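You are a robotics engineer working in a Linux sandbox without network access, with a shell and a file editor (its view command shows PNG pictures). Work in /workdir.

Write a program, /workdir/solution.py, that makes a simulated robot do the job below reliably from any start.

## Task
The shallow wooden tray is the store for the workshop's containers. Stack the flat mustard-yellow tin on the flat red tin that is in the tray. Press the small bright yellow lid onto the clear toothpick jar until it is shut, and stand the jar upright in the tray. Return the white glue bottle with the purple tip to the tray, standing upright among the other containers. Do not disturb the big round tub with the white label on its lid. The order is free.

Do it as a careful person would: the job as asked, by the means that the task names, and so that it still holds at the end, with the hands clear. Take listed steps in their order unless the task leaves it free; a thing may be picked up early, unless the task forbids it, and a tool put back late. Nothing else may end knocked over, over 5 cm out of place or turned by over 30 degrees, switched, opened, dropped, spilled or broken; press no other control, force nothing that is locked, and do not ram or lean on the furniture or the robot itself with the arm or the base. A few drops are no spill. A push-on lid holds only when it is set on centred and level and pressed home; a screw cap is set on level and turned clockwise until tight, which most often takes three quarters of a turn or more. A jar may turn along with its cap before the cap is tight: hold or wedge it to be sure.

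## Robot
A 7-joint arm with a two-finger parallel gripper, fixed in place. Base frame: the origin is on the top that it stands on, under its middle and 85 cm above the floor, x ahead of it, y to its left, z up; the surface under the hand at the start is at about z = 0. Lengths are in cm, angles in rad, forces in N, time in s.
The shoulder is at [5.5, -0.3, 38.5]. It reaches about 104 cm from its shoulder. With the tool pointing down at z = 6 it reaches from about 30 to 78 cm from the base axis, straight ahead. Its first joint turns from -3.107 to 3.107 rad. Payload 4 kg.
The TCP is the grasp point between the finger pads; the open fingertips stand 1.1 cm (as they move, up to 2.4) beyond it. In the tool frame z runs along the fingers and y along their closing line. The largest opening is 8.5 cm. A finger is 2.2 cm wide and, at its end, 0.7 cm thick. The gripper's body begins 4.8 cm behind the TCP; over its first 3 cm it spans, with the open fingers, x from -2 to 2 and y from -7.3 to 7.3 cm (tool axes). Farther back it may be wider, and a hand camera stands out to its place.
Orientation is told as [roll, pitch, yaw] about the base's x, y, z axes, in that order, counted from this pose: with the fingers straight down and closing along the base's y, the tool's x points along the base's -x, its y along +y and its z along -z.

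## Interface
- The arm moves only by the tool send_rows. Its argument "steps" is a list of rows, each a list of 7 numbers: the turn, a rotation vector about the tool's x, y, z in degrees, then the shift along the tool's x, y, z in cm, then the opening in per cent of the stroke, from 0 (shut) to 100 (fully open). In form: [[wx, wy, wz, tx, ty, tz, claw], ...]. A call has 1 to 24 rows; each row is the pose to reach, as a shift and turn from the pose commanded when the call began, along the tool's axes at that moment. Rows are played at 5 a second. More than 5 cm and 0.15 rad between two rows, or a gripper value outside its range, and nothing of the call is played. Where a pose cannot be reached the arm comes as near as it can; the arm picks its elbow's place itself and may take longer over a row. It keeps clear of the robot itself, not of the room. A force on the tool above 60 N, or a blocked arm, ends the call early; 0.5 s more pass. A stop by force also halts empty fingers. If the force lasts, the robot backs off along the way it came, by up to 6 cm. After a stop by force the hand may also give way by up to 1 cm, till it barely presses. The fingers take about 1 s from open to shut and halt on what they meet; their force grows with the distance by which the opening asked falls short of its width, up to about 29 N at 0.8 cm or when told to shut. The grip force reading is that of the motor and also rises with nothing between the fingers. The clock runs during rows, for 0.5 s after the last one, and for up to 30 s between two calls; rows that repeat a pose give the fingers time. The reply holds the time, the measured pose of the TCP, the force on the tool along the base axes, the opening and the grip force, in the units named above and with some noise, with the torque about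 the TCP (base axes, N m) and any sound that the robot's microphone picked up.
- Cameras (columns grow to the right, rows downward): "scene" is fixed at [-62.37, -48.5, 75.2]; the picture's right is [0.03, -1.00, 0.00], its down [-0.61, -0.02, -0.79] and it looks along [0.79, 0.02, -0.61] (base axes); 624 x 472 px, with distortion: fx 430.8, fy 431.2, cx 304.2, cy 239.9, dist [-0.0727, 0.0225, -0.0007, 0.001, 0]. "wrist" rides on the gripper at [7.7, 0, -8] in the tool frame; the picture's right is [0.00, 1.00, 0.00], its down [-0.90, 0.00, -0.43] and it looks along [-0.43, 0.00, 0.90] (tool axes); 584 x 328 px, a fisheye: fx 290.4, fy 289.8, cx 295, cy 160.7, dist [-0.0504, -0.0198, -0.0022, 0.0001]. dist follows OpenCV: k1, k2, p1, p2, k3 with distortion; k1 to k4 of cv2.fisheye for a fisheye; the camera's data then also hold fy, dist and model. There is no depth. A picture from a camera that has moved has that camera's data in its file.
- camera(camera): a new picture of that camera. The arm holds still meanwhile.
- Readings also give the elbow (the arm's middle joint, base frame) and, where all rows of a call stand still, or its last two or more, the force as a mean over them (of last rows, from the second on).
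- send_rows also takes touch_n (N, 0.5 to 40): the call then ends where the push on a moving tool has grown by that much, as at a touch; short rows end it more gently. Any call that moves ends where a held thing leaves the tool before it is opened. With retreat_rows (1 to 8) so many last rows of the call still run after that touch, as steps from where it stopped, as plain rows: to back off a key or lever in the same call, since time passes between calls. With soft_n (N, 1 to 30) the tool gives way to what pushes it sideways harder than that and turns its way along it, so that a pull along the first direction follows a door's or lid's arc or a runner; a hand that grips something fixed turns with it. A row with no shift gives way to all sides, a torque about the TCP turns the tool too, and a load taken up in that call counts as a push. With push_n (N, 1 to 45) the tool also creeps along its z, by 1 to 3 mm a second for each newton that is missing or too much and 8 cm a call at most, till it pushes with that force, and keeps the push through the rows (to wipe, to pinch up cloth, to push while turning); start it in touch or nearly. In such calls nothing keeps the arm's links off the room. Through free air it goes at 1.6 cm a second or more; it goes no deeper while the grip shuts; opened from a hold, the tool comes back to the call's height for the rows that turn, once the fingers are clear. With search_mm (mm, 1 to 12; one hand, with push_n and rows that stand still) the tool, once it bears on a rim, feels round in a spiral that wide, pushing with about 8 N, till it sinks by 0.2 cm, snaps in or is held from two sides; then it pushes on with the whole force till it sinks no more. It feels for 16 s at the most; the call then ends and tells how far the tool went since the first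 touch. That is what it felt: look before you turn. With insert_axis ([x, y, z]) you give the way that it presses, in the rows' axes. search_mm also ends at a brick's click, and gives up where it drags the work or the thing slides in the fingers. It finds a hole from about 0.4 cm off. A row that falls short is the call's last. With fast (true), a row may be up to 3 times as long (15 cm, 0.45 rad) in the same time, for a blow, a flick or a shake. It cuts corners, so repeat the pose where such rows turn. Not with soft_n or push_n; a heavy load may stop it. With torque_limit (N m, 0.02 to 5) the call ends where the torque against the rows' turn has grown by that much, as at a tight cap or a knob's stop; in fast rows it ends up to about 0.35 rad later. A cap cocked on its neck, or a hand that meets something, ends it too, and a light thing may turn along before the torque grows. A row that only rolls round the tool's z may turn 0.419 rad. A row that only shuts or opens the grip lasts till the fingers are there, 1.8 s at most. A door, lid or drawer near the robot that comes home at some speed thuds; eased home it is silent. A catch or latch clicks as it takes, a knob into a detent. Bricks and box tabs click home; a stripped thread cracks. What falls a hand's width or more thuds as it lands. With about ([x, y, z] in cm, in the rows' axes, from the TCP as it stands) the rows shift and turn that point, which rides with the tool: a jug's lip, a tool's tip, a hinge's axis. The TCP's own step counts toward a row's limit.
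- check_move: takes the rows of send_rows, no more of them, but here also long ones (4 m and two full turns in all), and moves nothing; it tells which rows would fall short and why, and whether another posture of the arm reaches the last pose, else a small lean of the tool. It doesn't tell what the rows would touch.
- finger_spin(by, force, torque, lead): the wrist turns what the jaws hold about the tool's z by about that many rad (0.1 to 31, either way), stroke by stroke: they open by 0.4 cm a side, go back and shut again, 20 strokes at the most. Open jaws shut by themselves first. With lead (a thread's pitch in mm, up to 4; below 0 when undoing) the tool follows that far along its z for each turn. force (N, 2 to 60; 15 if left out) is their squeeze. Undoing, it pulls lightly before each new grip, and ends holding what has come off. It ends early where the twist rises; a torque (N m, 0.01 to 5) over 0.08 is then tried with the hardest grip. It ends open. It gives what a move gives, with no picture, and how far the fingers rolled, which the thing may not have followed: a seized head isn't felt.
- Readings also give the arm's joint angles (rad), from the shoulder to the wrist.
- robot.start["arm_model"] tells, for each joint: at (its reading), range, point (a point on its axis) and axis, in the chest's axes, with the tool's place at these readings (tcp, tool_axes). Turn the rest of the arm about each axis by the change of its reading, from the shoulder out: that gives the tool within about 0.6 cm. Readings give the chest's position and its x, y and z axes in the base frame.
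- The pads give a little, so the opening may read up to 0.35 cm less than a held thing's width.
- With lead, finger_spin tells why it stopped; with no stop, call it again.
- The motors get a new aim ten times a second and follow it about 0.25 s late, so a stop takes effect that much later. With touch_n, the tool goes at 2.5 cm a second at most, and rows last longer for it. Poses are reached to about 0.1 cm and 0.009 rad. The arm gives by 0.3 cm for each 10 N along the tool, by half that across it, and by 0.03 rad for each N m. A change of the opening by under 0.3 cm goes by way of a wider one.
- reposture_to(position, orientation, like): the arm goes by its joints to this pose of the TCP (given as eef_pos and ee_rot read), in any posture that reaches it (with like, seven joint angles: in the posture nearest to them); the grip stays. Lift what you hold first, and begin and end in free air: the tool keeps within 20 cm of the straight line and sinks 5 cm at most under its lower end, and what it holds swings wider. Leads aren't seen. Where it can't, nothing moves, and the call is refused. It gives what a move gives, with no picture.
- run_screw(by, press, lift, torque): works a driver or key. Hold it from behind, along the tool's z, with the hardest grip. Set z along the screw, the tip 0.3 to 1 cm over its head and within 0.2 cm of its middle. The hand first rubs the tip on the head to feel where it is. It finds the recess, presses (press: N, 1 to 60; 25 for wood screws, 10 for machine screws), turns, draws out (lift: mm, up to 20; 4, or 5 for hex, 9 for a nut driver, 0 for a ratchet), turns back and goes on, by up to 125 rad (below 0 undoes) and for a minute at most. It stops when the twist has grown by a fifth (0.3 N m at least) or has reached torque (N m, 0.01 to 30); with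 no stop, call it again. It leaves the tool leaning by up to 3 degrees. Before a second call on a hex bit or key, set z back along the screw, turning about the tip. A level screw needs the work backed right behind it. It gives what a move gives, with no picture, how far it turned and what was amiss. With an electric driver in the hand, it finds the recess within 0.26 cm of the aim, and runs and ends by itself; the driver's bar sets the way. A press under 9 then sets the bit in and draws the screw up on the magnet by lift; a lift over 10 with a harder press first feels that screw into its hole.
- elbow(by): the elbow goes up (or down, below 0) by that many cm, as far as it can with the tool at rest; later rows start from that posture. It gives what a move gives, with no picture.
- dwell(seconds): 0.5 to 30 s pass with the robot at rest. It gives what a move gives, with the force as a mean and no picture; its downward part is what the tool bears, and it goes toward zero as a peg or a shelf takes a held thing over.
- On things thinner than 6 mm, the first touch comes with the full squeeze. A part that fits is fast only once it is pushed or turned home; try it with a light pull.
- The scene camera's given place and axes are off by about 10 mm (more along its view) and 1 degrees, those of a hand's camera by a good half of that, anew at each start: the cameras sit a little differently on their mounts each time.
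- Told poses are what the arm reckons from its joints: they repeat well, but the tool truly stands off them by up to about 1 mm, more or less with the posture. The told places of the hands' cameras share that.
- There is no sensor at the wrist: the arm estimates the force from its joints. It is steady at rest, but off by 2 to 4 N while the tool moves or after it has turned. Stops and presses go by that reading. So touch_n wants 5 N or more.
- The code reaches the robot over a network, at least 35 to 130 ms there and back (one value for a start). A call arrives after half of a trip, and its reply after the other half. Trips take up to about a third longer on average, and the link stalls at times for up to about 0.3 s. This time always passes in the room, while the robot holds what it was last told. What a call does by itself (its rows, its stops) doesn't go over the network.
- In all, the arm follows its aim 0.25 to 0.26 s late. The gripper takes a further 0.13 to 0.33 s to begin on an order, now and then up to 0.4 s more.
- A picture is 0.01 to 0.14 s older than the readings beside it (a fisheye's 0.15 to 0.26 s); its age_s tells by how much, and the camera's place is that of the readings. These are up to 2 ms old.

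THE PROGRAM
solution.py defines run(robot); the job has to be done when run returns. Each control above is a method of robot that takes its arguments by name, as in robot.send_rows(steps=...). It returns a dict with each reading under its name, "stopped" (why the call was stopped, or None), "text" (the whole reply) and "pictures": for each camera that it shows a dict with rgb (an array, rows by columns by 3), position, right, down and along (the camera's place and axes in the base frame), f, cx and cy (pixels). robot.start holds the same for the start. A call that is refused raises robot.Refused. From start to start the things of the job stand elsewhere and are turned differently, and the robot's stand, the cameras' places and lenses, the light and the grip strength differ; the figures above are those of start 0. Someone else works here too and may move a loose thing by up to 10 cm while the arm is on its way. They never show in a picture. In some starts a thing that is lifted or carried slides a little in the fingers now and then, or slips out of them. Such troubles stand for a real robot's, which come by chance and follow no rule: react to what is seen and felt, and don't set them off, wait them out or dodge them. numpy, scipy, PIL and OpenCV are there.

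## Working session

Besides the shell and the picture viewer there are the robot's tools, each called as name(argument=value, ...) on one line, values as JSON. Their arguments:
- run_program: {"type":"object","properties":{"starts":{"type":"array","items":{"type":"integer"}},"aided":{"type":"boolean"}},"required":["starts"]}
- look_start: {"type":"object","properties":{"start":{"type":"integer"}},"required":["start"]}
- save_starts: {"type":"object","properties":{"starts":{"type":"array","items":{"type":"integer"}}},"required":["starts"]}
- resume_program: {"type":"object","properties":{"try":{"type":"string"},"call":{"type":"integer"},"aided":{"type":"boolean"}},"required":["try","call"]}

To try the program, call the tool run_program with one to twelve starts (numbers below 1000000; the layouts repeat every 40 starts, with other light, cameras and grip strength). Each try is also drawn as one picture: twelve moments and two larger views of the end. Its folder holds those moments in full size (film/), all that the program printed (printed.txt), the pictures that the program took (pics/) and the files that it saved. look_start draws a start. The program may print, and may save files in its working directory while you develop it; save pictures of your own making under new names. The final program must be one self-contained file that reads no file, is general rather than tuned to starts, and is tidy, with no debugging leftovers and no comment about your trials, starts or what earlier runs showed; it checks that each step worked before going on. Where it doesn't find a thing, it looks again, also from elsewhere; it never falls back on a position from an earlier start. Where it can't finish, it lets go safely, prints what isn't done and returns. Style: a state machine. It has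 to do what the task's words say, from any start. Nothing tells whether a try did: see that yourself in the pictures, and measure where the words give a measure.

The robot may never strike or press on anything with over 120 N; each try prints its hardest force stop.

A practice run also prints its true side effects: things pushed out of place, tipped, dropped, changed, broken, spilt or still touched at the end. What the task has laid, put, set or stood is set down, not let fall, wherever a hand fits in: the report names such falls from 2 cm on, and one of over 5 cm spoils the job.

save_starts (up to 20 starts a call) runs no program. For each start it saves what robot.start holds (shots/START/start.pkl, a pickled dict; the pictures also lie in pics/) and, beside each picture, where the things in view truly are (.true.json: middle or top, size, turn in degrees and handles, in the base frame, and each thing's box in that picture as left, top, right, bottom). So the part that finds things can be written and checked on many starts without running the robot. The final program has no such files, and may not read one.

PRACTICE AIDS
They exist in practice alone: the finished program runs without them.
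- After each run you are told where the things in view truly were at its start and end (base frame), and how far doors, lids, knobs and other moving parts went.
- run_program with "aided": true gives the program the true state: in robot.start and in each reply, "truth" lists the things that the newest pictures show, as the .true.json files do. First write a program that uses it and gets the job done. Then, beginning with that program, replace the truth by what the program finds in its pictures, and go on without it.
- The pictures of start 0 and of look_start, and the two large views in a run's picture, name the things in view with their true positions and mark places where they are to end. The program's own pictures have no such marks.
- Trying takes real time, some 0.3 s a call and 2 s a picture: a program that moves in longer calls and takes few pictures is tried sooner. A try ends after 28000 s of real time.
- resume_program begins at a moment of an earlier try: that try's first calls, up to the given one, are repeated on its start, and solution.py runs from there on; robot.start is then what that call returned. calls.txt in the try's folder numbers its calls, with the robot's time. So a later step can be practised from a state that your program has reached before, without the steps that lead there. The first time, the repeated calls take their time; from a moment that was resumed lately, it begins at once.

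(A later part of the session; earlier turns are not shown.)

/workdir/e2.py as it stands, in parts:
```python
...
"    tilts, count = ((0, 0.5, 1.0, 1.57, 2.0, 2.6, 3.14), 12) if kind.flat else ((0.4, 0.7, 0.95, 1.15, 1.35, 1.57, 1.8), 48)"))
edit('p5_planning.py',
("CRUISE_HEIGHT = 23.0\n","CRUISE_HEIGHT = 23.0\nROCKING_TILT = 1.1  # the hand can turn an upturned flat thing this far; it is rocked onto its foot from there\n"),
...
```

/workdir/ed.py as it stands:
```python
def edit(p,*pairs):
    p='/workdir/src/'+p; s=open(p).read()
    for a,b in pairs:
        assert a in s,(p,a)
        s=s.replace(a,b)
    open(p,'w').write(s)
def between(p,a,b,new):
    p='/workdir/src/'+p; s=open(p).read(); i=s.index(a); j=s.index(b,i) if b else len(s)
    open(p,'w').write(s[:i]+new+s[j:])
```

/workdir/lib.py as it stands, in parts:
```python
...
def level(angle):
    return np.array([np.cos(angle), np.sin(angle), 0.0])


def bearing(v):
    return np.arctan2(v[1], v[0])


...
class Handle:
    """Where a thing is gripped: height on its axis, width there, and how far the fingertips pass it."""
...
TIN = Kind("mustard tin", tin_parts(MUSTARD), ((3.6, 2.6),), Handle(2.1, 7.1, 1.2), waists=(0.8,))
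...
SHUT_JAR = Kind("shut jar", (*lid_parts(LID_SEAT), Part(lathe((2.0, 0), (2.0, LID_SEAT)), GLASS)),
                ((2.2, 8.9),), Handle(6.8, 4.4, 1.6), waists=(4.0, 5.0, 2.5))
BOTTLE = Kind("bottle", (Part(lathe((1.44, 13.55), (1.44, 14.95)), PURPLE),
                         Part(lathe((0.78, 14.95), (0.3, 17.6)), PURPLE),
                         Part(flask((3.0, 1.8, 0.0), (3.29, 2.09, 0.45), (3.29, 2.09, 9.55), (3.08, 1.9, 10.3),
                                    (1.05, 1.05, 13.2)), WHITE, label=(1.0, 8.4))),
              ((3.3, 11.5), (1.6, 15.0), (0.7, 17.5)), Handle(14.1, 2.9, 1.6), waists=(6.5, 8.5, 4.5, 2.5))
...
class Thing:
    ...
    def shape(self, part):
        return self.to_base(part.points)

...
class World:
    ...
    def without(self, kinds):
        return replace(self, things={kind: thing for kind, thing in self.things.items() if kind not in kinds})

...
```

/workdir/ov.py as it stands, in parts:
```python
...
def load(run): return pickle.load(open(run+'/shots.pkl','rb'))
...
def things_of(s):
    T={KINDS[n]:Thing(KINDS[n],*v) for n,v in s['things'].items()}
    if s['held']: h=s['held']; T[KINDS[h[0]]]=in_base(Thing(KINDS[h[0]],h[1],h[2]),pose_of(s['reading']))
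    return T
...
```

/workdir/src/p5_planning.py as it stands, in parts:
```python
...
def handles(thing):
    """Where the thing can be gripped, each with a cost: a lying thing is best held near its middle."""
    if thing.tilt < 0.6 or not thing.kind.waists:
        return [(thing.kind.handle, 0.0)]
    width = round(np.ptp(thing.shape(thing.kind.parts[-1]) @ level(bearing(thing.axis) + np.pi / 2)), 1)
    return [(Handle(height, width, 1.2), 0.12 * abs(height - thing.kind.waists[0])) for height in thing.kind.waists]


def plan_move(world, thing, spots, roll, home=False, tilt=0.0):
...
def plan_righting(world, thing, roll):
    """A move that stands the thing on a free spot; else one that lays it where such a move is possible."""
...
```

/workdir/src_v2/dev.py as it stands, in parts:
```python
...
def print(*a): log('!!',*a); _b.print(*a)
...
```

View /workdir/v/sheet.png

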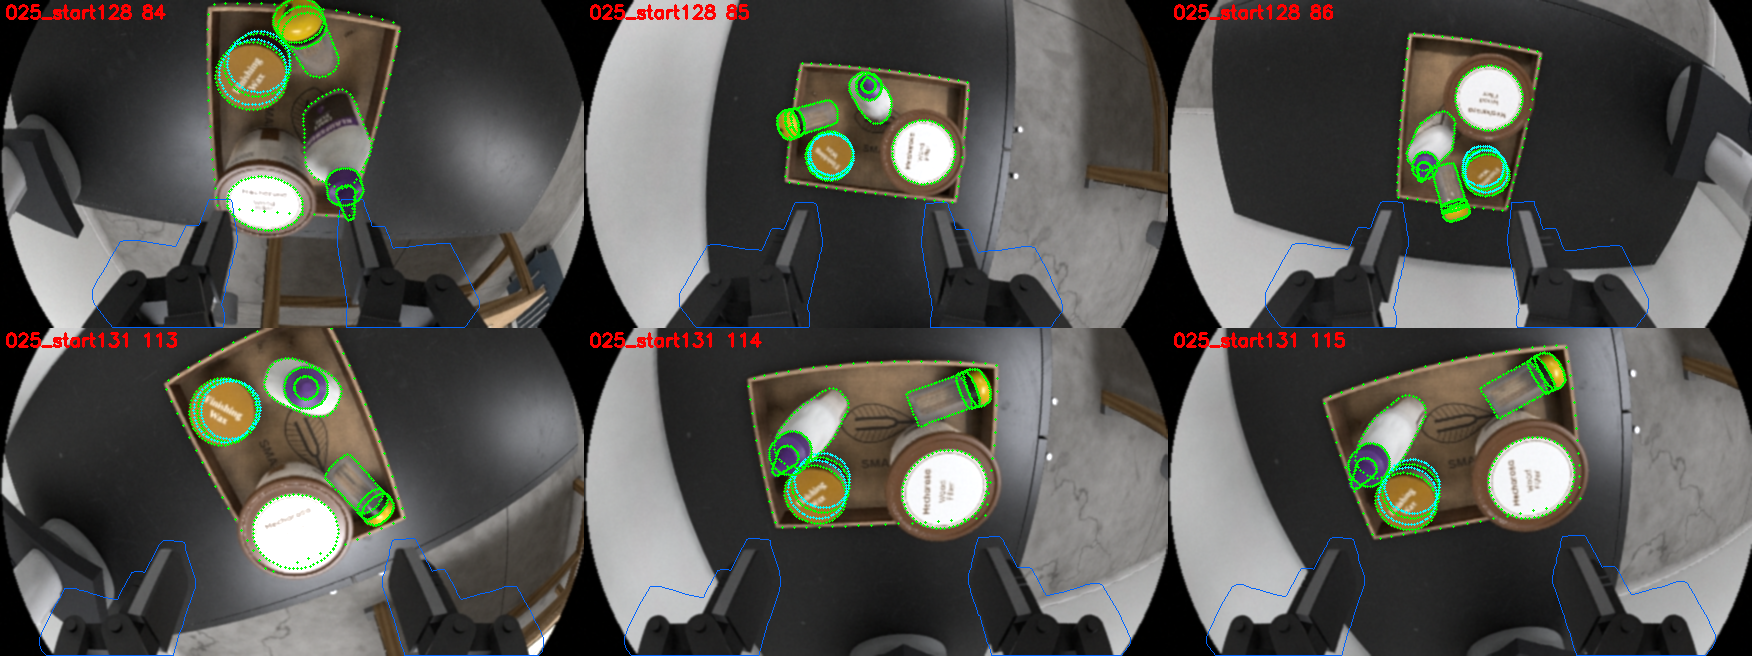

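```bash
cd /workdir && cat pw.py; python - <<'E'
from ed import *
edit('p5_planning.py',("""    if thing.tilt < 0.6 or not thing.kind.waists:
        return [(thing.kind.handle, 0.0)]
    width = round(np.ptp(thing.shape(thing.kind.parts[-1]) @ level(bearing(thing.axis) + np.pi / 2)), 1)
    return [(Handle(height, width, 1.2), 0.12 * abs(height - thing.kind.waists[0])) for height in thing.kind.waists]
""","""    if thing.tilt < 0.6 or not thing.kind.waists:
        return [(thing.kind.handle, 0.0)]
    width = round(np.ptp(thing.shape(thing.kind.parts[-1]) @ level(bearing(thing.axis) + np.pi / 2)), 1)
    waists = [(Handle(height, width, 1.2), 0.12 * abs(height - thing.kind.waists[0])) for height in thing.kind.waists]
    return waists + ([(thing.kind.handle, 0.6)] if thing.tilt < 1.25 else [])
"""))
E
python build.py && python - <<'E'
from ov import *
import time
for r in ('025_start128','025_start131'):
    S=load('runs/'+r)
    W=[s['world'] for s in S if s['world']][-1]
    w=World(things_of(S[-1]),set(),*W)
    for ww in (w,w.without([BOTTLE]),w.without([BOTTLE,TIN])):
        t=time.time(); m=plan_righting(ww,w.things[SHUT_JAR],0.0); print(r,m,time.time()-t)
E
```

```text
from ov import *
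def world_at(run,i):
    S=load(run); s=S[i]; W=World(); w=[x['world'] for x in S[:i%len(S)+10] if x.get('world') and x['world'][0]][-1]
    W.walls,W.worktop,W.litter=w; W.things.update({KINDS[n]:Thing(KINDS[n],*v) for n,v in s['things'].items()}); return W,s
025_start128 None 3.4836952686309814
025_start128 Move(kind=Kind(name='shut jar', parts=(Part(points=array([[ 2.16,  0.  ,  7.2 ],
       [ 2.15,  0.23,  7.2 ],
       [ 2.11,  0.45,  7.2 ],
       [ 2.05,  0.67,  7.2 ],
       [ 1.97,  0.88,  7.2 ],
       [ 1.87,  1.08,  7.2 ],
       [ 1.75,  1.27,  7.2 ],
       [ 1.61,  1.45,  7.2 ],
       [ 1.45,  1.61,  7.2 ],
       [ 1.27,  1.75,  7.2 ],
       [ 1.08,  1.87,  7.2 ],
       [ 0.88,  1.97,  7.2 ],
       [ 0.67,  2.05,  7.2 ],
       [ 0.45,  2.11,  7.2 ],
       [ 0.23,  2.15,  7.2 ],
       [ 0.  ,  2.16,  7.2 ],
       [-0.23,  2.15,  7.2 ],
       [-0.45,  2.11,  7.2 ],
       [-0.67,  2.05,  7.2 ],
       [-0.88,  1.97,  7.2 ],
       [-1.08,  1.87,  7.2 ],
       [-1.27,  1.75,  7.2 ],
       [-1.45,  1.61,  7.2 ],
       [-1.61,  1.45,  7.2 ],
       [-1.75,  1.27,  7.2 ],
       [-1.87,  1.08,  7.2 ],
       [-1.97,  0.88,  7.2 ],
       [-2.05,  0.67,  7.2 ],
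       [-2.11,  0.45,  7.2 ],
       [-2.15,  0.23,  7.2 ],
       [-2.16,  0.  ,  7.2 ],
       [-2.15, -0.23,  7.2 ],
       [-2.11, -0.45,  7.2 ],
       [-2.05, -0.67,  7.2 ],
       [-1.97, -0.88,  7.2 ],
       [-1.87, -1.08,  7.2 ],
       [-1.75, -1.27,  7.2 ],
       [-1.61, -1.45,  7.2 ],
       [-1.45, -1.61,  7.2 ],
       [-1.27, -1.75,  7.2 ],
       [-1.08, -1.87,  7.2 ],
       [-0.88, -1.97,  7.2 ],
       [-0.67, -2.05,  7.2 ],
       [-0.45, -2.11,  7.2 ],
       [-0.23, -2.15,  7.2 ],
       [-0.  , -2.16,  7.2 ],
       [ 0.23, -2.15,  7.2 ],
       [ 0.45, -2.11,  7.2 ],
       [ 0.67, -2.05,  7.2 ],
       [ 0.88, -1.97,  7.2 ],
       [ 1.08, -1.87,  7.2 ],
       [ 1.27, -1.75,  7.2 ],
       [ 1.45, -1.61,  7.2 ],
       [ 1.61, -1.45,  7.2 ],
       [ 1.75, -1.27,  7.2 ],
       [ 1.87, -1.08,  7.2 ],
       [ 1.97, -0.88,  7.2 ],
       [ 2.05, -0.67,  7.2 ],
       [ 2.11, -0.45,  7.2 ],
       [ 2.15, -0.23,  7.2 ],
       [ 2.17,  0.  ,  7.8 ],
       [ 2.16,  0.23,  7.8 ],
       [ 2.12,  0.45,  7.8 ],
       [ 2.06,  0.67,  7.8 ],
       [ 1.98,  0.88,  7.8 ],
       [ 1.88,  1.08,  7.8 ],
       [ 1.76,  1.28,  7.8 ],
       [ 1.61,  1.45,  7.8 ],
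       [ 1.45,  1.61,  7.8 ],
       [ 1.28,  1.76,  7.8 ],
       [ 1.09,  1.88,  7.8 ],
       [ 0.88,  1.98,  7.8 ],
       [ 0.67,  2.06,  7.8 ],
       [ 0.45,  2.12,  7.8 ],
       [ 0.23,  2.16,  7.8 ],
       [ 0.  ,  2.17,  7.8 ],
       [-0.23,  2.16,  7.8 ],
       [-0.45,  2.12,  7.8 ],
       [-0.67,  2.06,  7.8 ],
       [-0.88,  1.98,  7.8 ],
       [-1.08,  1.88,  7.8 ],
       [-1.28,  1.76,  7.8 ],
       [-1.45,  1.61,  7.8 ],
       [-1.61,  1.45,  7.8 ],
       [-1.76,  1.28,  7.8 ],
       [-1.88,  1.09,  7.8 ],
       [-1.98,  0.88,  7.8 ],
       [-2.06,  0.67,  7.8 ],
       [-2.12,  0.45,  7.8 ],
       [-2.16,  0.23,  7.8 ],
       [-2.17,  0.  ,  7.8 ],
       [-2.16, -0.23,  7.8 ],
       [-2.12, -0.45,  7.8 ],
       [-2.06, -0.67,  7.8 ],
       [-1.98, -0.88,  7.8 ],
       [-1.88, -1.08,  7.8 ],
       [-1.76, -1.28,  7.8 ],
       [-1.61, -1.45,  7.8 ],
       [-1.45, -1.61,  7.8 ],
       [-1.28, -1.76,  7.8 ],
       [-1.09, -1.88,  7.8 ],
       [-0.88, -1.98,  7.8 ],
       [-0.67, -2.06,  7.8 ],
       [-0.45, -2.12,  7.8 ],
       [-0.23, -2.16,  7.8 ],
       [-0.  , -2.17,  7.8 ],
       [ 0.23, -2.16,  7.8 ],
       [ 0.45, -2.12,  7.8 ],
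       [ 0.67, -2.06,  7.8 ],
       [ 0.88, -1.98,  7.8 ],
       [ 1.08, -1.88,  7.8 ],
       [ 1.28, -1.76,  7.8 ],
       [ 1.45, -1.61,  7.8 ],
       [ 1.61, -1.45,  7.8 ],
       [ 1.76, -1.28,  7.8 ],
       [ 1.88, -1.09,  7.8 ],
       [ 1.98, -0.88,  7.8 ],
       [ 2.06, -0.67,  7.8 ],
       [ 2.12, -0.45,  7.8 ],
       [ 2.16, -0.23,  7.8 ],
       [ 2.07,  0.  ,  8.3 ],
       [ 2.06,  0.22,  8.3 ],
       [ 2.02,  0.43,  8.3 ],
       [ 1.97,  0.64,  8.3 ],
       [ 1.89,  0.84,  8.3 ],
       [ 1.79,  1.03,  8.3 ],
       [ 1.67,  1.22,  8.3 ],
       [ 1.54,  1.39,  8.3 ],
       [ 1.39,  1.54,  8.3 ],
       [ 1.22,  1.67,  8.3 ],
       [ 1.04,  1.79,  8.3 ],
       [ 0.84,  1.89,  8.3 ],
       [ 0.64,  1.97,  8.3 ],
       [ 0.43,  2.02,  8.3 ],
       [ 0.22,  2.06,  8.3 ],
       [ 0.  ,  2.07,  8.3 ],
       [-0.22,  2.06,  8.3 ],
       [-0.43,  2.02,  8.3 ],
       [-0.64,  1.97,  8.3 ],
       [-0.84,  1.89,  8.3 ],
       [-1.03,  1.79,  8.3 ],
       [-1.22,  1.67,  8.3 ],
       [-1.39,  1.54,  8.3 ],
       [-1.54,  1.39,  8.3 ],
       [-1.67,  1.22,  8.3 ],
       [-1.79,  1.04,  8.3 ],
       [-1.89,  0.84,  8.3 ],
       [-1.97,  0.64,  8.3 ],
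       [-2.02,  0.43,  8.3 ],
       [-2.06,  0.22,  8.3 ],
       [-2.07,  0.  ,  8.3 ],
       [-2.06, -0.22,  8.3 ],
       [-2.02, -0.43,  8.3 ],
       [-1.97, -0.64,  8.3 ],
       [-1.89, -0.84,  8.3 ],
       [-1.79, -1.03,  8.3 ],
       [-1.67, -1.22,  8.3 ],
       [-1.54, -1.39,  8.3 ],
       [-1.39, -1.54,  8.3 ],
       [-1.22, -1.67,  8.3 ],
       [-1.04, -1.79,  8.3 ],
       [-0.84, -1.89,  8.3 ],
       [-0.64, -1.97,  8.3 ],
       [-0.43, -2.02,  8.3 ],
       [-0.22, -2.06,  8.3 ],
       [-0.  , -2.07,  8.3 ],
       [ 0.22, -2.06,  8.3 ],
       [ 0.43, -2.02,  8.3 ],
       [ 0.64, -1.97,  8.3 ],
       [ 0.84, -1.89,  8.3 ],
       [ 1.03, -1.79,  8.3 ],
       [ 1.22, -1.67,  8.3 ],
       [ 1.39, -1.54,  8.3 ],
       [ 1.54, -1.39,  8.3 ],
       [ 1.67, -1.22,  8.3 ],
       [ 1.79, -1.04,  8.3 ],
       [ 1.89, -0.84,  8.3 ],
       [ 1.97, -0.64,  8.3 ],
       [ 2.02, -0.43,  8.3 ],
       [ 2.06, -0.22,  8.3 ],
       [ 1.88,  0.  ,  8.65],
       [ 1.87,  0.2 ,  8.65],
       [ 1.84,  0.39,  8.65],
       [ 1.79,  0.58,  8.65],
       [ 1.72,  0.76,  8.65],
       [ 1.63,  0.94,  8.65],
       [ 1.52,  1.11,  8.65],
       [ 1.4 ,  1.26,  8.65],
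       [ 1.26,  1.4 ,  8.65],
       [ 1.11,  1.52,  8.65],
       [ 0.94,  1.63,  8.65],
       [ 0.76,  1.72,  8.65],
       [ 0.58,  1.79,  8.65],
       [ 0.39,  1.84,  8.65],
       [ 0.2 ,  1.87,  8.65],
       [ 0.  ,  1.88,  8.65],
       [-0.2 ,  1.87,  8.65],
       [-0.39,  1.84,  8.65],
       [-0.58,  1.79,  8.65],
       [-0.76,  1.72,  8.65],
       [-0.94,  1.63,  8.65],
       [-1.11,  1.52,  8.65],
       [-1.26,  1.4 ,  8.65],
       [-1.4 ,  1.26,  8.65],
       [-1.52,  1.11,  8.65],
       [-1.63,  0.94,  8.65],
       [-1.72,  0.76,  8.65],
       [-1.79,  0.58,  8.65],
       [-1.84,  0.39,  8.65],
       [-1.87,  0.2 ,  8.65],
       [-1.88,  0.  ,  8.65],
       [-1.87, -0.2 ,  8.65],
       [-1.84, -0.39,  8.65],
       [-1.79, -0.58,  8.65],
       [-1.72, -0.76,  8.65],
       [-1.63, -0.94,  8.65],
       [-1.52, -1.11,  8.65],
       [-1.4 , -1.26,  8.65],
       [-1.26, -1.4 ,  8.65],
       [-1.11, -1.52,  8.65],
       [-0.94, -1.63,  8.65],
       [-0.76, -1.72,  8.65],
       [-0.58, -1.79,  8.65],
       [-0.39, -1.84,  8.65],
       [-0.2 , -1.87,  8.65],
       [-0.  , -1.88,  8.65],
       [ 0.2 , -1.87,  8.65],
       [ 0.39, -1.84,  8.65],
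       [ 0.58, -1.79,  8.65],
       [ 0.76, -1.72,  8.65],
       [ 0.94, -1.63,  8.65],
       [ 1.11, -1.52,  8.65],
       [ 1.26, -1.4 ,  8.65],
       [ 1.4 , -1.26,  8.65],
       [ 1.52, -1.11,  8.65],
       [ 1.63, -0.94,  8.65],
       [ 1.72, -0.76,  8.65],
       [ 1.79, -0.58,  8.65],
       [ 1.84, -0.39,  8.65],
       [ 1.87, -0.2 ,  8.65],
       [ 1.35,  0.  ,  8.9 ],
       [ 1.34,  0.14,  8.9 ],
       [ 1.32,  0.28,  8.9 ],
       [ 1.28,  0.42,  8.9 ],
       [ 1.23,  0.55,  8.9 ],
       [ 1.17,  0.67,  8.9 ],
       [ 1.09,  0.79,  8.9 ],
       [ 1.  ,  0.9 ,  8.9 ],
       [ 0.9 ,  1.  ,  8.9 ],
       [ 0.79,  1.09,  8.9 ],
       [ 0.68,  1.17,  8.9 ],
       [ 0.55,  1.23,  8.9 ],
       [ 0.42,  1.28,  8.9 ],
       [ 0.28,  1.32,  8.9 ],
       [ 0.14,  1.34,  8.9 ],
       [ 0.  ,  1.35,  8.9 ],
       [-0.14,  1.34,  8.9 ],
       [-0.28,  1.32,  8.9 ],
       [-0.42,  1.28,  8.9 ],
       [-0.55,  1.23,  8.9 ],
       [-0.67,  1.17,  8.9 ],
       [-0.79,  1.09,  8.9 ],
       [-0.9 ,  1.  ,  8.9 ],
       [-1.  ,  0.9 ,  8.9 ],
       [-1.09,  0.79,  8.9 ],
       [-1.17,  0.68,  8.9 ],
       [-1.23,  0.55,  8.9 ],
       [-1.28,  0.42,  8.9 ],
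       [-1.32,  0.28,  8.9 ],
       [-1.34,  0.14,  8.9 ],
       [-1.35,  0.  ,  8.9 ],
       [-1.34, -0.14,  8.9 ],
       [-1.32, -0.28,  8.9 ],
       [-1.28, -0.42,  8.9 ],
       [-1.23, -0.55,  8.9 ],
       [-1.17, -0.67,  8.9 ],
       [-1.09, -0.79,  8.9 ],
       [-1.  , -0.9 ,  8.9 ],
       [-0.9 , -1.  ,  8.9 ],
       [-0.79, -1.09,  8.9 ],
       [-0.68, -1.17,  8.9 ],
       [-0.55, -1.23,  8.9 ],
       [-0.42, -1.28,  8.9 ],
       [-0.28, -1.32,  8.9 ],
       [-0.14, -1.34,  8.9 ],
       [-0.  , -1.35,  8.9 ],
       [ 0.14, -1.34,  8.9 ],
       [ 0.28, -1.32,  8.9 ],
       [ 0.42, -1.28,  8.9 ],
       [ 0.55, -1.23,  8.9 ],
       [ 0.67, -1.17,  8.9 ],
       [ 0.79, -1.09,  8.9 ],
       [ 0.9 , -1.  ,  8.9 ],
       [ 1.  , -0.9 ,  8.9 ],
       [ 1.09, -0.79,  8.9 ],
       [ 1.17, -0.68,  8.9 ],
       [ 1.23, -0.55,  8.9 ],
       [ 1.28, -0.42,  8.9 ],
       [ 1.32, -0.28,  8.9 ],
       [ 1.34, -0.14,  8.9 ]]), colour=Colour(hue=(43, 58), saturation=(0.6, 1), value=(0.2, 2), contrast=(0, 1, -1), clarity=1.0), label=(-1, -1)), Part(points=array([[ 2.1 ,  0.  ,  6.2 ],
       [ 2.09,  0.22,  6.2 ],
       [ 2.05,  0.44,  6.2 ],
       [ 2.  ,  0.65,  6.2 ],
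       [ 1.92,  0.85,  6.2 ],
       [ 1.82,  1.05,  6.2 ],
       [ 1.7 ,  1.23,  6.2 ],
       [ 1.56,  1.41,  6.2 ],
       [ 1.41,  1.56,  6.2 ],
       [ 1.23,  1.7 ,  6.2 ],
       [ 1.05,  1.82,  6.2 ],
       [ 0.85,  1.92,  6.2 ],
       [ 0.65,  2.  ,  6.2 ],
       [ 0.44,  2.05,  6.2 ],
       [ 0.22,  2.09,  6.2 ],
       [ 0.  ,  2.1 ,  6.2 ],
       [-0.22,  2.09,  6.2 ],
       [-0.44,  2.05,  6.2 ],
       [-0.65,  2.  ,  6.2 ],
       [-0.85,  1.92,  6.2 ],
       [-1.05,  1.82,  6.2 ],
       [-1.23,  1.7 ,  6.2 ],
       [-1.41,  1.56,  6.2 ],
       [-1.56,  1.41,  6.2 ],
       [-1.7 ,  1.23,  6.2 ],
       [-1.82,  1.05,  6.2 ],
       [-1.92,  0.85,  6.2 ],
       [-2.  ,  0.65,  6.2 ],
       [-2.05,  0.44,  6.2 ],
       [-2.09,  0.22,  6.2 ],
       [-2.1 ,  0.  ,  6.2 ],
       [-2.09, -0.22,  6.2 ],
       [-2.05, -0.44,  6.2 ],
       [-2.  , -0.65,  6.2 ],
       [-1.92, -0.85,  6.2 ],
       [-1.82, -1.05,  6.2 ],
       [-1.7 , -1.23,  6.2 ],
       [-1.56, -1.41,  6.2 ],
       [-1.41, -1.56,  6.2 ],
       [-1.23, -1.7 ,  6.2 ],
       [-1.05, -1.82,  6.2 ],
       [-0.85, -1.92,  6.2 ],
       [-0.65, -2.  ,  6.2 ],
       [-0.44, -2.05,  6.2 ],
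       [-0.22, -2.09,  6.2 ],
       [-0.  , -2.1 ,  6.2 ],
       [ 0.22, -2.09,  6.2 ],
       [ 0.44, -2.05,  6.2 ],
       [ 0.65, -2.  ,  6.2 ],
       [ 0.85, -1.92,  6.2 ],
       [ 1.05, -1.82,  6.2 ],
       [ 1.23, -1.7 ,  6.2 ],
       [ 1.41, -1.56,  6.2 ],
       [ 1.56, -1.41,  6.2 ],
       [ 1.7 , -1.23,  6.2 ],
       [ 1.82, -1.05,  6.2 ],
       [ 1.92, -0.85,  6.2 ],
       [ 2.  , -0.65,  6.2 ],
       [ 2.05, -0.44,  6.2 ],
       [ 2.09, -0.22,  6.2 ],
       [ 2.1 ,  0.  ,  7.15],
       [ 2.09,  0.22,  7.15],
       [ 2.05,  0.44,  7.15],
       [ 2.  ,  0.65,  7.15],
       [ 1.92,  0.85,  7.15],
       [ 1.82,  1.05,  7.15],
       [ 1.7 ,  1.23,  7.15],
       [ 1.56,  1.41,  7.15],
       [ 1.41,  1.56,  7.15],
       [ 1.23,  1.7 ,  7.15],
       [ 1.05,  1.82,  7.15],
       [ 0.85,  1.92,  7.15],
       [ 0.65,  2.  ,  7.15],
       [ 0.44,  2.05,  7.15],
       [ 0.22,  2.09,  7.15],
       [ 0.  ,  2.1 ,  7.15],
       [-0.22,  2.09,  7.15],
       [-0.44,  2.05,  7.15],
       [-0.65,  2.  ,  7.15],
       [-0.85,  1.92,  7.15],
       [-1.05,  1.82,  7.15],
       [-1.23,  1.7 ,  7.15],
       [-1.41,  1.56,  7.15],
       [-1.56,  1.41,  7.15],
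       [-1.7 ,  1.23,  7.15],
       [-1.82,  1.05,  7.15],
       [-1.92,  0.85,  7.15],
       [-2.  ,  0.65,  7.15],
       [-2.05,  0.44,  7.15],
       [-2.09,  0.22,  7.15],
       [-2.1 ,  0.  ,  7.15],
       [-2.09, -0.22,  7.15],
       [-2.05, -0.44,  7.15],
       [-2.  , -0.65,  7.15],
       [-1.92, -0.85,  7.15],
       [-1.82, -1.05,  7.15],
       [-1.7 , -1.23,  7.15],
       [-1.56, -1.41,  7.15],
       [-1.41, -1.56,  7.15],
       [-1.23, -1.7 ,  7.15],
       [-1.05, -1.82,  7.15],
       [-0.85, -1.92,  7.15],
       [-0.65, -2.  ,  7.15],
       [-0.44, -2.05,  7.15],
       [-0.22, -2.09,  7.15],
       [-0.  , -2.1 ,  7.15],
       [ 0.22, -2.09,  7.15],
       [ 0.44, -2.05,  7.15],
       [ 0.65, -2.  ,  7.15],
       [ 0.85, -1.92,  7.15],
       [ 1.05, -1.82,  7.15],
       [ 1.23, -1.7 ,  7.15],
       [ 1.41, -1.56,  7.15],
       [ 1.56, -1.41,  7.15],
       [ 1.7 , -1.23,  7.15],
       [ 1.82, -1.05,  7.15],
       [ 1.92, -0.85,  7.15],
       [ 2.  , -0.65,  7.15],
       [ 2.05, -0.44,  7.15],
       [ 2.09, -0.22,  7.15]]), colour=Colour(hue=(-60, 300), saturation=(0, 1), value=(0, 0.1), contrast=(-0.5, -0.5, 0), clarity=0.7), label=(-1, -1)), Part(points=array([[ 2.  ,  0.  ,  0.  ],
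       [ 1.99,  0.21,  0.  ],
       [ 1.96,  0.42,  0.  ],
       [ 1.9 ,  0.62,  0.  ],
       [ 1.83,  0.81,  0.  ],
       [ 1.73,  1.  ,  0.  ],
       [ 1.62,  1.18,  0.  ],
       [ 1.49,  1.34,  0.  ],
       [ 1.34,  1.49,  0.  ],
       [ 1.18,  1.62,  0.  ],
       [ 1.  ,  1.73,  0.  ],
       [ 0.81,  1.83,  0.  ],
       [ 0.62,  1.9 ,  0.  ],
       [ 0.42,  1.96,  0.  ],
       [ 0.21,  1.99,  0.  ],
       [ 0.  ,  2.  ,  0.  ],
       [-0.21,  1.99,  0.  ],
       [-0.42,  1.96,  0.  ],
       [-0.62,  1.9 ,  0.  ],
       [-0.81,  1.83,  0.  ],
       [-1.  ,  1.73,  0.  ],
       [-1.18,  1.62,  0.  ],
       [-1.34,  1.49,  0.  ],
       [-1.49,  1.34,  0.  ],
       [-1.62,  1.18,  0.  ],
       [-1.73,  1.  ,  0.  ],
       [-1.83,  0.81,  0.  ],
       [-1.9 ,  0.62,  0.  ],
       [-1.96,  0.42,  0.  ],
       [-1.99,  0.21,  0.  ],
       [-2.  ,  0.  ,  0.  ],
       [-1.99, -0.21,  0.  ],
       [-1.96, -0.42,  0.  ],
       [-1.9 , -0.62,  0.  ],
       [-1.83, -0.81,  0.  ],
       [-1.73, -1.  ,  0.  ],
       [-1.62, -1.18,  0.  ],
       [-1.49, -1.34,  0.  ],
       [-1.34, -1.49,  0.  ],
       [-1.18, -1.62,  0.  ],
       [-1.  , -1.73,  0.  ],
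       [-0.81, -1.83,  0.  ],
       [-0.62, -1.9 ,  0.  ],
       [-0.42, -1.96,  0.  ],
       [-0.21, -1.99,  0.  ],
       [-0.  , -2.  ,  0.  ],
       [ 0.21, -1.99,  0.  ],
       [ 0.42, -1.96,  0.  ],
       [ 0.62, -1.9 ,  0.  ],
       [ 0.81, -1.83,  0.  ],
       [ 1.  , -1.73,  0.  ],
       [ 1.18, -1.62,  0.  ],
       [ 1.34, -1.49,  0.  ],
       [ 1.49, -1.34,  0.  ],
       [ 1.62, -1.18,  0.  ],
       [ 1.73, -1.  ,  0.  ],
       [ 1.83, -0.81,  0.  ],
       [ 1.9 , -0.62,  0.  ],
       [ 1.96, -0.42,  0.  ],
< truncated lines 483-613 >
...  [ 1.28,  1.76,  7.8 ],
       [ 1.09,  1.88,  7.8 ],
       [ 0.88,  1.98,  7.8 ],
       [ 0.67,  2.06,  7.8 ],
       [ 0.45,  2.12,  7.8 ],
       [ 0.23,  2.16,  7.8 ],
       [ 0.  ,  2.17,  7.8 ],
       [-0.23,  2.16,  7.8 ],
       [-0.45,  2.12,  7.8 ],
       [-0.67,  2.06,  7.8 ],
       [-0.88,  1.98,  7.8 ],
       [-1.08,  1.88,  7.8 ],
       [-1.28,  1.76,  7.8 ],
       [-1.45,  1.61,  7.8 ],
       [-1.61,  1.45,  7.8 ],
       [-1.76,  1.28,  7.8 ],
       [-1.88,  1.09,  7.8 ],
       [-1.98,  0.88,  7.8 ],
       [-2.06,  0.67,  7.8 ],
       [-2.12,  0.45,  7.8 ],
       [-2.16,  0.23,  7.8 ],
       [-2.17,  0.  ,  7.8 ],
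       [-2.16, -0.23,  7.8 ],
       [-2.12, -0.45,  7.8 ],
       [-2.06, -0.67,  7.8 ],
       [-1.98, -0.88,  7.8 ],
       [-1.88, -1.08,  7.8 ],
       [-1.76, -1.28,  7.8 ],
       [-1.61, -1.45,  7.8 ],
       [-1.45, -1.61,  7.8 ],
       [-1.28, -1.76,  7.8 ],
       [-1.09, -1.88,  7.8 ],
       [-0.88, -1.98,  7.8 ],
       [-0.67, -2.06,  7.8 ],
       [-0.45, -2.12,  7.8 ],
       [-0.23, -2.16,  7.8 ],
       [-0.  , -2.17,  7.8 ],
       [ 0.23, -2.16,  7.8 ],
       [ 0.45, -2.12,  7.8 ],
       [ 0.67, -2.06,  7.8 ],
       [ 0.88, -1.98,  7.8 ],
       [ 1.08, -1.88,  7.8 ],
       [ 1.28, -1.76,  7.8 ],
       [ 1.45, -1.61,  7.8 ],
       [ 1.61, -1.45,  7.8 ],
       [ 1.76, -1.28,  7.8 ],
       [ 1.88, -1.09,  7.8 ],
       [ 1.98, -0.88,  7.8 ],
       [ 2.06, -0.67,  7.8 ],
       [ 2.12, -0.45,  7.8 ],
       [ 2.16, -0.23,  7.8 ],
       [ 2.07,  0.  ,  8.3 ],
       [ 2.06,  0.22,  8.3 ],
       [ 2.02,  0.43,  8.3 ],
       [ 1.97,  0.64,  8.3 ],
       [ 1.89,  0.84,  8.3 ],
       [ 1.79,  1.03,  8.3 ],
       [ 1.67,  1.22,  8.3 ],
       [ 1.54,  1.39,  8.3 ],
       [ 1.39,  1.54,  8.3 ],
       [ 1.22,  1.67,  8.3 ],
       [ 1.04,  1.79,  8.3 ],
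       [ 0.84,  1.89,  8.3 ],
       [ 0.64,  1.97,  8.3 ],
       [ 0.43,  2.02,  8.3 ],
       [ 0.22,  2.06,  8.3 ],
       [ 0.  ,  2.07,  8.3 ],
       [-0.22,  2.06,  8.3 ],
       [-0.43,  2.02,  8.3 ],
       [-0.64,  1.97,  8.3 ],
       [-0.84,  1.89,  8.3 ],
       [-1.03,  1.79,  8.3 ],
       [-1.22,  1.67,  8.3 ],
       [-1.39,  1.54,  8.3 ],
       [-1.54,  1.39,  8.3 ],
       [-1.67,  1.22,  8.3 ],
       [-1.79,  1.04,  8.3 ],
       [-1.89,  0.84,  8.3 ],
       [-1.97,  0.64,  8.3 ],
       [-2.02,  0.43,  8.3 ],
       [-2.06,  0.22,  8.3 ],
       [-2.07,  0.  ,  8.3 ],
       [-2.06, -0.22,  8.3 ],
       [-2.02, -0.43,  8.3 ],
       [-1.97, -0.64,  8.3 ],
       [-1.89, -0.84,  8.3 ],
       [-1.79, -1.03,  8.3 ],
       [-1.67, -1.22,  8.3 ],
       [-1.54, -1.39,  8.3 ],
       [-1.39, -1.54,  8.3 ],
       [-1.22, -1.67,  8.3 ],
       [-1.04, -1.79,  8.3 ],
       [-0.84, -1.89,  8.3 ],
       [-0.64, -1.97,  8.3 ],
       [-0.43, -2.02,  8.3 ],
       [-0.22, -2.06,  8.3 ],
       [-0.  , -2.07,  8.3 ],
       [ 0.22, -2.06,  8.3 ],
       [ 0.43, -2.02,  8.3 ],
       [ 0.64, -1.97,  8.3 ],
       [ 0.84, -1.89,  8.3 ],
       [ 1.03, -1.79,  8.3 ],
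       [ 1.22, -1.67,  8.3 ],
       [ 1.39, -1.54,  8.3 ],
       [ 1.54, -1.39,  8.3 ],
       [ 1.67, -1.22,  8.3 ],
       [ 1.79, -1.04,  8.3 ],
       [ 1.89, -0.84,  8.3 ],
       [ 1.97, -0.64,  8.3 ],
       [ 2.02, -0.43,  8.3 ],
       [ 2.06, -0.22,  8.3 ],
       [ 1.88,  0.  ,  8.65],
       [ 1.87,  0.2 ,  8.65],
       [ 1.84,  0.39,  8.65],
       [ 1.79,  0.58,  8.65],
       [ 1.72,  0.76,  8.65],
       [ 1.63,  0.94,  8.65],
       [ 1.52,  1.11,  8.65],
       [ 1.4 ,  1.26,  8.65],
       [ 1.26,  1.4 ,  8.65],
       [ 1.11,  1.52,  8.65],
       [ 0.94,  1.63,  8.65],
       [ 0.76,  1.72,  8.65],
       [ 0.58,  1.79,  8.65],
       [ 0.39,  1.84,  8.65],
       [ 0.2 ,  1.87,  8.65],
       [ 0.  ,  1.88,  8.65],
       [-0.2 ,  1.87,  8.65],
       [-0.39,  1.84,  8.65],
       [-0.58,  1.79,  8.65],
       [-0.76,  1.72,  8.65],
       [-0.94,  1.63,  8.65],
       [-1.11,  1.52,  8.65],
       [-1.26,  1.4 ,  8.65],
       [-1.4 ,  1.26,  8.65],
       [-1.52,  1.11,  8.65],
       [-1.63,  0.94,  8.65],
       [-1.72,  0.76,  8.65],
       [-1.79,  0.58,  8.65],
       [-1.84,  0.39,  8.65],
       [-1.87,  0.2 ,  8.65],
       [-1.88,  0.  ,  8.65],
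       [-1.87, -0.2 ,  8.65],
       [-1.84, -0.39,  8.65],
       [-1.79, -0.58,  8.65],
       [-1.72, -0.76,  8.65],
       [-1.63, -0.94,  8.65],
       [-1.52, -1.11,  8.65],
       [-1.4 , -1.26,  8.65],
       [-1.26, -1.4 ,  8.65],
       [-1.11, -1.52,  8.65],
       [-0.94, -1.63,  8.65],
       [-0.76, -1.72,  8.65],
       [-0.58, -1.79,  8.65],
       [-0.39, -1.84,  8.65],
       [-0.2 , -1.87,  8.65],
       [-0.  , -1.88,  8.65],
       [ 0.2 , -1.87,  8.65],
       [ 0.39, -1.84,  8.65],
       [ 0.58, -1.79,  8.65],
       [ 0.76, -1.72,  8.65],
       [ 0.94, -1.63,  8.65],
       [ 1.11, -1.52,  8.65],
       [ 1.26, -1.4 ,  8.65],
       [ 1.4 , -1.26,  8.65],
       [ 1.52, -1.11,  8.65],
       [ 1.63, -0.94,  8.65],
       [ 1.72, -0.76,  8.65],
       [ 1.79, -0.58,  8.65],
       [ 1.84, -0.39,  8.65],
       [ 1.87, -0.2 ,  8.65],
       [ 1.35,  0.  ,  8.9 ],
       [ 1.34,  0.14,  8.9 ],
       [ 1.32,  0.28,  8.9 ],
       [ 1.28,  0.42,  8.9 ],
       [ 1.23,  0.55,  8.9 ],
       [ 1.17,  0.67,  8.9 ],
       [ 1.09,  0.79,  8.9 ],
       [ 1.  ,  0.9 ,  8.9 ],
       [ 0.9 ,  1.  ,  8.9 ],
       [ 0.79,  1.09,  8.9 ],
       [ 0.68,  1.17,  8.9 ],
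       [ 0.55,  1.23,  8.9 ],
       [ 0.42,  1.28,  8.9 ],
       [ 0.28,  1.32,  8.9 ],
       [ 0.14,  1.34,  8.9 ],
       [ 0.  ,  1.35,  8.9 ],
       [-0.14,  1.34,  8.9 ],
       [-0.28,  1.32,  8.9 ],
       [-0.42,  1.28,  8.9 ],
       [-0.55,  1.23,  8.9 ],
       [-0.67,  1.17,  8.9 ],
       [-0.79,  1.09,  8.9 ],
       [-0.9 ,  1.  ,  8.9 ],
       [-1.  ,  0.9 ,  8.9 ],
       [-1.09,  0.79,  8.9 ],
       [-1.17,  0.68,  8.9 ],
       [-1.23,  0.55,  8.9 ],
       [-1.28,  0.42,  8.9 ],
       [-1.32,  0.28,  8.9 ],
       [-1.34,  0.14,  8.9 ],
       [-1.35,  0.  ,  8.9 ],
       [-1.34, -0.14,  8.9 ],
       [-1.32, -0.28,  8.9 ],
       [-1.28, -0.42,  8.9 ],
       [-1.23, -0.55,  8.9 ],
       [-1.17, -0.67,  8.9 ],
       [-1.09, -0.79,  8.9 ],
       [-1.  , -0.9 ,  8.9 ],
       [-0.9 , -1.  ,  8.9 ],
       [-0.79, -1.09,  8.9 ],
       [-0.68, -1.17,  8.9 ],
       [-0.55, -1.23,  8.9 ],
       [-0.42, -1.28,  8.9 ],
       [-0.28, -1.32,  8.9 ],
       [-0.14, -1.34,  8.9 ],
       [-0.  , -1.35,  8.9 ],
       [ 0.14, -1.34,  8.9 ],
       [ 0.28, -1.32,  8.9 ],
       [ 0.42, -1.28,  8.9 ],
       [ 0.55, -1.23,  8.9 ],
       [ 0.67, -1.17,  8.9 ],
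       [ 0.79, -1.09,  8.9 ],
       [ 0.9 , -1.  ,  8.9 ],
       [ 1.  , -0.9 ,  8.9 ],
       [ 1.09, -0.79,  8.9 ],
       [ 1.17, -0.68,  8.9 ],
       [ 1.23, -0.55,  8.9 ],
       [ 1.28, -0.42,  8.9 ],
       [ 1.32, -0.28,  8.9 ],
       [ 1.34, -0.14,  8.9 ]]), colour=Colour(hue=(43, 58), saturation=(0.6, 1), value=(0.2, 2), contrast=(0, 1, -1), clarity=1.0), label=(-1, -1)), Part(points=array([[ 2.1 ,  0.  ,  6.2 ],
       [ 2.09,  0.22,  6.2 ],
       [ 2.05,  0.44,  6.2 ],
       [ 2.  ,  0.65,  6.2 ],
       [ 1.92,  0.85,  6.2 ],
       [ 1.82,  1.05,  6.2 ],
       [ 1.7 ,  1.23,  6.2 ],
       [ 1.56,  1.41,  6.2 ],
       [ 1.41,  1.56,  6.2 ],
       [ 1.23,  1.7 ,  6.2 ],
       [ 1.05,  1.82,  6.2 ],
       [ 0.85,  1.92,  6.2 ],
       [ 0.65,  2.  ,  6.2 ],
       [ 0.44,  2.05,  6.2 ],
       [ 0.22,  2.09,  6.2 ],
       [ 0.  ,  2.1 ,  6.2 ],
       [-0.22,  2.09,  6.2 ],
       [-0.44,  2.05,  6.2 ],
       [-0.65,  2.  ,  6.2 ],
       [-0.85,  1.92,  6.2 ],
       [-1.05,  1.82,  6.2 ],
       [-1.23,  1.7 ,  6.2 ],
       [-1.41,  1.56,  6.2 ],
       [-1.56,  1.41,  6.2 ],
       [-1.7 ,  1.23,  6.2 ],
       [-1.82,  1.05,  6.2 ],
       [-1.92,  0.85,  6.2 ],
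       [-2.  ,  0.65,  6.2 ],
       [-2.05,  0.44,  6.2 ],
       [-2.09,  0.22,  6.2 ],
       [-2.1 ,  0.  ,  6.2 ],
       [-2.09, -0.22,  6.2 ],
       [-2.05, -0.44,  6.2 ],
       [-2.  , -0.65,  6.2 ],
       [-1.92, -0.85,  6.2 ],
       [-1.82, -1.05,  6.2 ],
       [-1.7 , -1.23,  6.2 ],
       [-1.56, -1.41,  6.2 ],
       [-1.41, -1.56,  6.2 ],
       [-1.23, -1.7 ,  6.2 ],
       [-1.05, -1.82,  6.2 ],
       [-0.85, -1.92,  6.2 ],
       [-0.65, -2.  ,  6.2 ],
       [-0.44, -2.05,  6.2 ],
       [-0.22, -2.09,  6.2 ],
       [-0.  , -2.1 ,  6.2 ],
       [ 0.22, -2.09,  6.2 ],
       [ 0.44, -2.05,  6.2 ],
       [ 0.65, -2.  ,  6.2 ],
       [ 0.85, -1.92,  6.2 ],
       [ 1.05, -1.82,  6.2 ],
       [ 1.23, -1.7 ,  6.2 ],
       [ 1.41, -1.56,  6.2 ],
       [ 1.56, -1.41,  6.2 ],
       [ 1.7 , -1.23,  6.2 ],
       [ 1.82, -1.05,  6.2 ],
       [ 1.92, -0.85,  6.2 ],
       [ 2.  , -0.65,  6.2 ],
       [ 2.05, -0.44,  6.2 ],
       [ 2.09, -0.22,  6.2 ],
       [ 2.1 ,  0.  ,  7.15],
       [ 2.09,  0.22,  7.15],
       [ 2.05,  0.44,  7.15],
       [ 2.  ,  0.65,  7.15],
       [ 1.92,  0.85,  7.15],
       [ 1.82,  1.05,  7.15],
       [ 1.7 ,  1.23,  7.15],
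       [ 1.56,  1.41,  7.15],
       [ 1.41,  1.56,  7.15],
       [ 1.23,  1.7 ,  7.15],
       [ 1.05,  1.82,  7.15],
       [ 0.85,  1.92,  7.15],
       [ 0.65,  2.  ,  7.15],
       [ 0.44,  2.05,  7.15],
       [ 0.22,  2.09,  7.15],
       [ 0.  ,  2.1 ,  7.15],
       [-0.22,  2.09,  7.15],
       [-0.44,  2.05,  7.15],
       [-0.65,  2.  ,  7.15],
       [-0.85,  1.92,  7.15],
       [-1.05,  1.82,  7.15],
       [-1.23,  1.7 ,  7.15],
       [-1.41,  1.56,  7.15],
       [-1.56,  1.41,  7.15],
       [-1.7 ,  1.23,  7.15],
       [-1.82,  1.05,  7.15],
       [-1.92,  0.85,  7.15],
       [-2.  ,  0.65,  7.15],
       [-2.05,  0.44,  7.15],
       [-2.09,  0.22,  7.15],
       [-2.1 ,  0.  ,  7.15],
       [-2.09, -0.22,  7.15],
       [-2.05, -0.44,  7.15],
       [-2.  , -0.65,  7.15],
       [-1.92, -0.85,  7.15],
       [-1.82, -1.05,  7.15],
       [-1.7 , -1.23,  7.15],
       [-1.56, -1.41,  7.15],
       [-1.41, -1.56,  7.15],
       [-1.23, -1.7 ,  7.15],
       [-1.05, -1.82,  7.15],
       [-0.85, -1.92,  7.15],
       [-0.65, -2.  ,  7.15],
       [-0.44, -2.05,  7.15],
       [-0.22, -2.09,  7.15],
       [-0.  , -2.1 ,  7.15],
       [ 0.22, -2.09,  7.15],
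       [ 0.44, -2.05,  7.15],
       [ 0.65, -2.  ,  7.15],
       [ 0.85, -1.92,  7.15],
       [ 1.05, -1.82,  7.15],
       [ 1.23, -1.7 ,  7.15],
       [ 1.41, -1.56,  7.15],
       [ 1.56, -1.41,  7.15],
       [ 1.7 , -1.23,  7.15],
       [ 1.82, -1.05,  7.15],
       [ 1.92, -0.85,  7.15],
       [ 2.  , -0.65,  7.15],
       [ 2.05, -0.44,  7.15],
       [ 2.09, -0.22,  7.15]]), colour=Colour(hue=(-60, 300), saturation=(0, 1), value=(0, 0.1), contrast=(-0.5, -0.5, 0), clarity=0.7), label=(-1, -1)), Part(points=array([[ 2.  ,  0.  ,  0.  ],
       [ 1.99,  0.21,  0.  ],
       [ 1.96,  0.42,  0.  ],
       [ 1.9 ,  0.62,  0.  ],
       [ 1.83,  0.81,  0.  ],
       [ 1.73,  1.  ,  0.  ],
       [ 1.62,  1.18,  0.  ],
       [ 1.49,  1.34,  0.  ],
       [ 1.34,  1.49,  0.  ],
       [ 1.18,  1.62,  0.  ],
       [ 1.  ,  1.73,  0.  ],
       [ 0.81,  1.83,  0.  ],
       [ 0.62,  1.9 ,  0.  ],
       [ 0.42,  1.96,  0.  ],
       [ 0.21,  1.99,  0.  ],
       [ 0.  ,  2.  ,  0.  ],
       [-0.21,  1.99,  0.  ],
       [-0.42,  1.96,  0.  ],
       [-0.62,  1.9 ,  0.  ],
       [-0.81,  1.83,  0.  ],
       [-1.  ,  1.73,  0.  ],
       [-1.18,  1.62,  0.  ],
       [-1.34,  1.49,  0.  ],
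       [-1.49,  1.34,  0.  ],
       [-1.62,  1.18,  0.  ],
       [-1.73,  1.  ,  0.  ],
       [-1.83,  0.81,  0.  ],
       [-1.9 ,  0.62,  0.  ],
       [-1.96,  0.42,  0.  ],
       [-1.99,  0.21,  0.  ],
       [-2.  ,  0.  ,  0.  ],
       [-1.99, -0.21,  0.  ],
       [-1.96, -0.42,  0.  ],
       [-1.9 , -0.62,  0.  ],
       [-1.83, -0.81,  0.  ],
       [-1.73, -1.  ,  0.  ],
       [-1.62, -1.18,  0.  ],
       [-1.49, -1.34,  0.  ],
       [-1.34, -1.49,  0.  ],
       [-1.18, -1.62,  0.  ],
       [-1.  , -1.73,  0.  ],
       [-0.81, -1.83,  0.  ],
       [-0.62, -1.9 ,  0.  ],
       [-0.42, -1.96,  0.  ],
       [-0.21, -1.99,  0.  ],
       [-0.  , -2.  ,  0.  ],
       [ 0.21, -1.99,  0.  ],
       [ 0.42, -1.96,  0.  ],
       [ 0.62, -1.9 ,  0.  ],
       [ 0.81, -1.83,  0.  ],
       [ 1.  , -1.73,  0.  ],
       [ 1.18, -1.62,  0.  ],
       [ 1.34, -1.49,  0.  ],
       [ 1.49, -1.34,  0.  ],
       [ 1.62, -1.18,  0.  ],
       [ 1.73, -1.  ,  0.  ],
       [ 1.83, -0.81,  0.  ],
       [ 1.9 , -0.62,  0.  ],
       [ 1.96, -0.42,  0.  ],
       [ 1.99, -0.21,  0.  ],
       [ 2.  ,  0.  ,  6.2 ],
       [ 1.99,  0.21,  6.2 ],
       [ 1.96,  0.42,  6.2 ],
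       [ 1.9 ,  0.62,  6.2 ],
       [ 1.83,  0.81,  6.2 ],
       [ 1.73,  1.  ,  6.2 ],
       [ 1.62,  1.18,  6.2 ],
       [ 1.49,  1.34,  6.2 ],
       [ 1.34,  1.49,  6.2 ],
       [ 1.18,  1.62,  6.2 ],
       [ 1.  ,  1.73,  6.2 ],
       [ 0.81,  1.83,  6.2 ],
       [ 0.62,  1.9 ,  6.2 ],
       [ 0.42,  1.96,  6.2 ],
       [ 0.21,  1.99,  6.2 ],
       [ 0.  ,  2.  ,  6.2 ],
       [-0.21,  1.99,  6.2 ],
       [-0.42,  1.96,  6.2 ],
       [-0.62,  1.9 ,  6.2 ],
       [-0.81,  1.83,  6.2 ],
       [-1.  ,  1.73,  6.2 ],
       [-1.18,  1.62,  6.2 ],
       [-1.34,  1.49,  6.2 ],
       [-1.49,  1.34,  6.2 ],
       [-1.62,  1.18,  6.2 ],
       [-1.73,  1.  ,  6.2 ],
       [-1.83,  0.81,  6.2 ],
       [-1.9 ,  0.62,  6.2 ],
       [-1.96,  0.42,  6.2 ],
       [-1.99,  0.21,  6.2 ],
       [-2.  ,  0.  ,  6.2 ],
       [-1.99, -0.21,  6.2 ],
       [-1.96, -0.42,  6.2 ],
       [-1.9 , -0.62,  6.2 ],
       [-1.83, -0.81,  6.2 ],
       [-1.73, -1.  ,  6.2 ],
       [-1.62, -1.18,  6.2 ],
       [-1.49, -1.34,  6.2 ],
       [-1.34, -1.49,  6.2 ],
       [-1.18, -1.62,  6.2 ],
       [-1.  , -1.73,  6.2 ],
       [-0.81, -1.83,  6.2 ],
       [-0.62, -1.9 ,  6.2 ],
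       [-0.42, -1.96,  6.2 ],
       [-0.21, -1.99,  6.2 ],
       [-0.  , -2.  ,  6.2 ],
       [ 0.21, -1.99,  6.2 ],
       [ 0.42, -1.96,  6.2 ],
       [ 0.62, -1.9 ,  6.2 ],
       [ 0.81, -1.83,  6.2 ],
       [ 1.  , -1.73,  6.2 ],
       [ 1.18, -1.62,  6.2 ],
       [ 1.34, -1.49,  6.2 ],
       [ 1.49, -1.34,  6.2 ],
       [ 1.62, -1.18,  6.2 ],
       [ 1.73, -1.  ,  6.2 ],
       [ 1.83, -0.81,  6.2 ],
       [ 1.9 , -0.62,  6.2 ],
       [ 1.96, -0.42,  6.2 ],
       [ 1.99, -0.21,  6.2 ]]), colour=Colour(hue=(-60, 300), saturation=(0, 0.4), value=(0.2, 0.7), contrast=(-0.5, 0, 1), clarity=1.0), label=(-1, -1))), bulk=((2.2, 8.9),), handle=Handle(height=6.8, width=4.4, bite=1.6), waists=(4.0, 5.0, 2.5)), handle=Handle(height=6.8, width=4.4, bite=1.6), opening=6.6000000000000005, spot=array([ 33.95, -49.95,   0.  ]), tilt=0.0, home=False, grip=Pose(p=array([ 24.32, -49.64,   6.97]), heading=np.float64(0.5246144815695608), lean=np.float64(0.0))) 0.6055316925048828
025_start131 None 2.716766595840454
025_start131 None 2.1648058891296387
025_start131 None 1.9934158325195312
```

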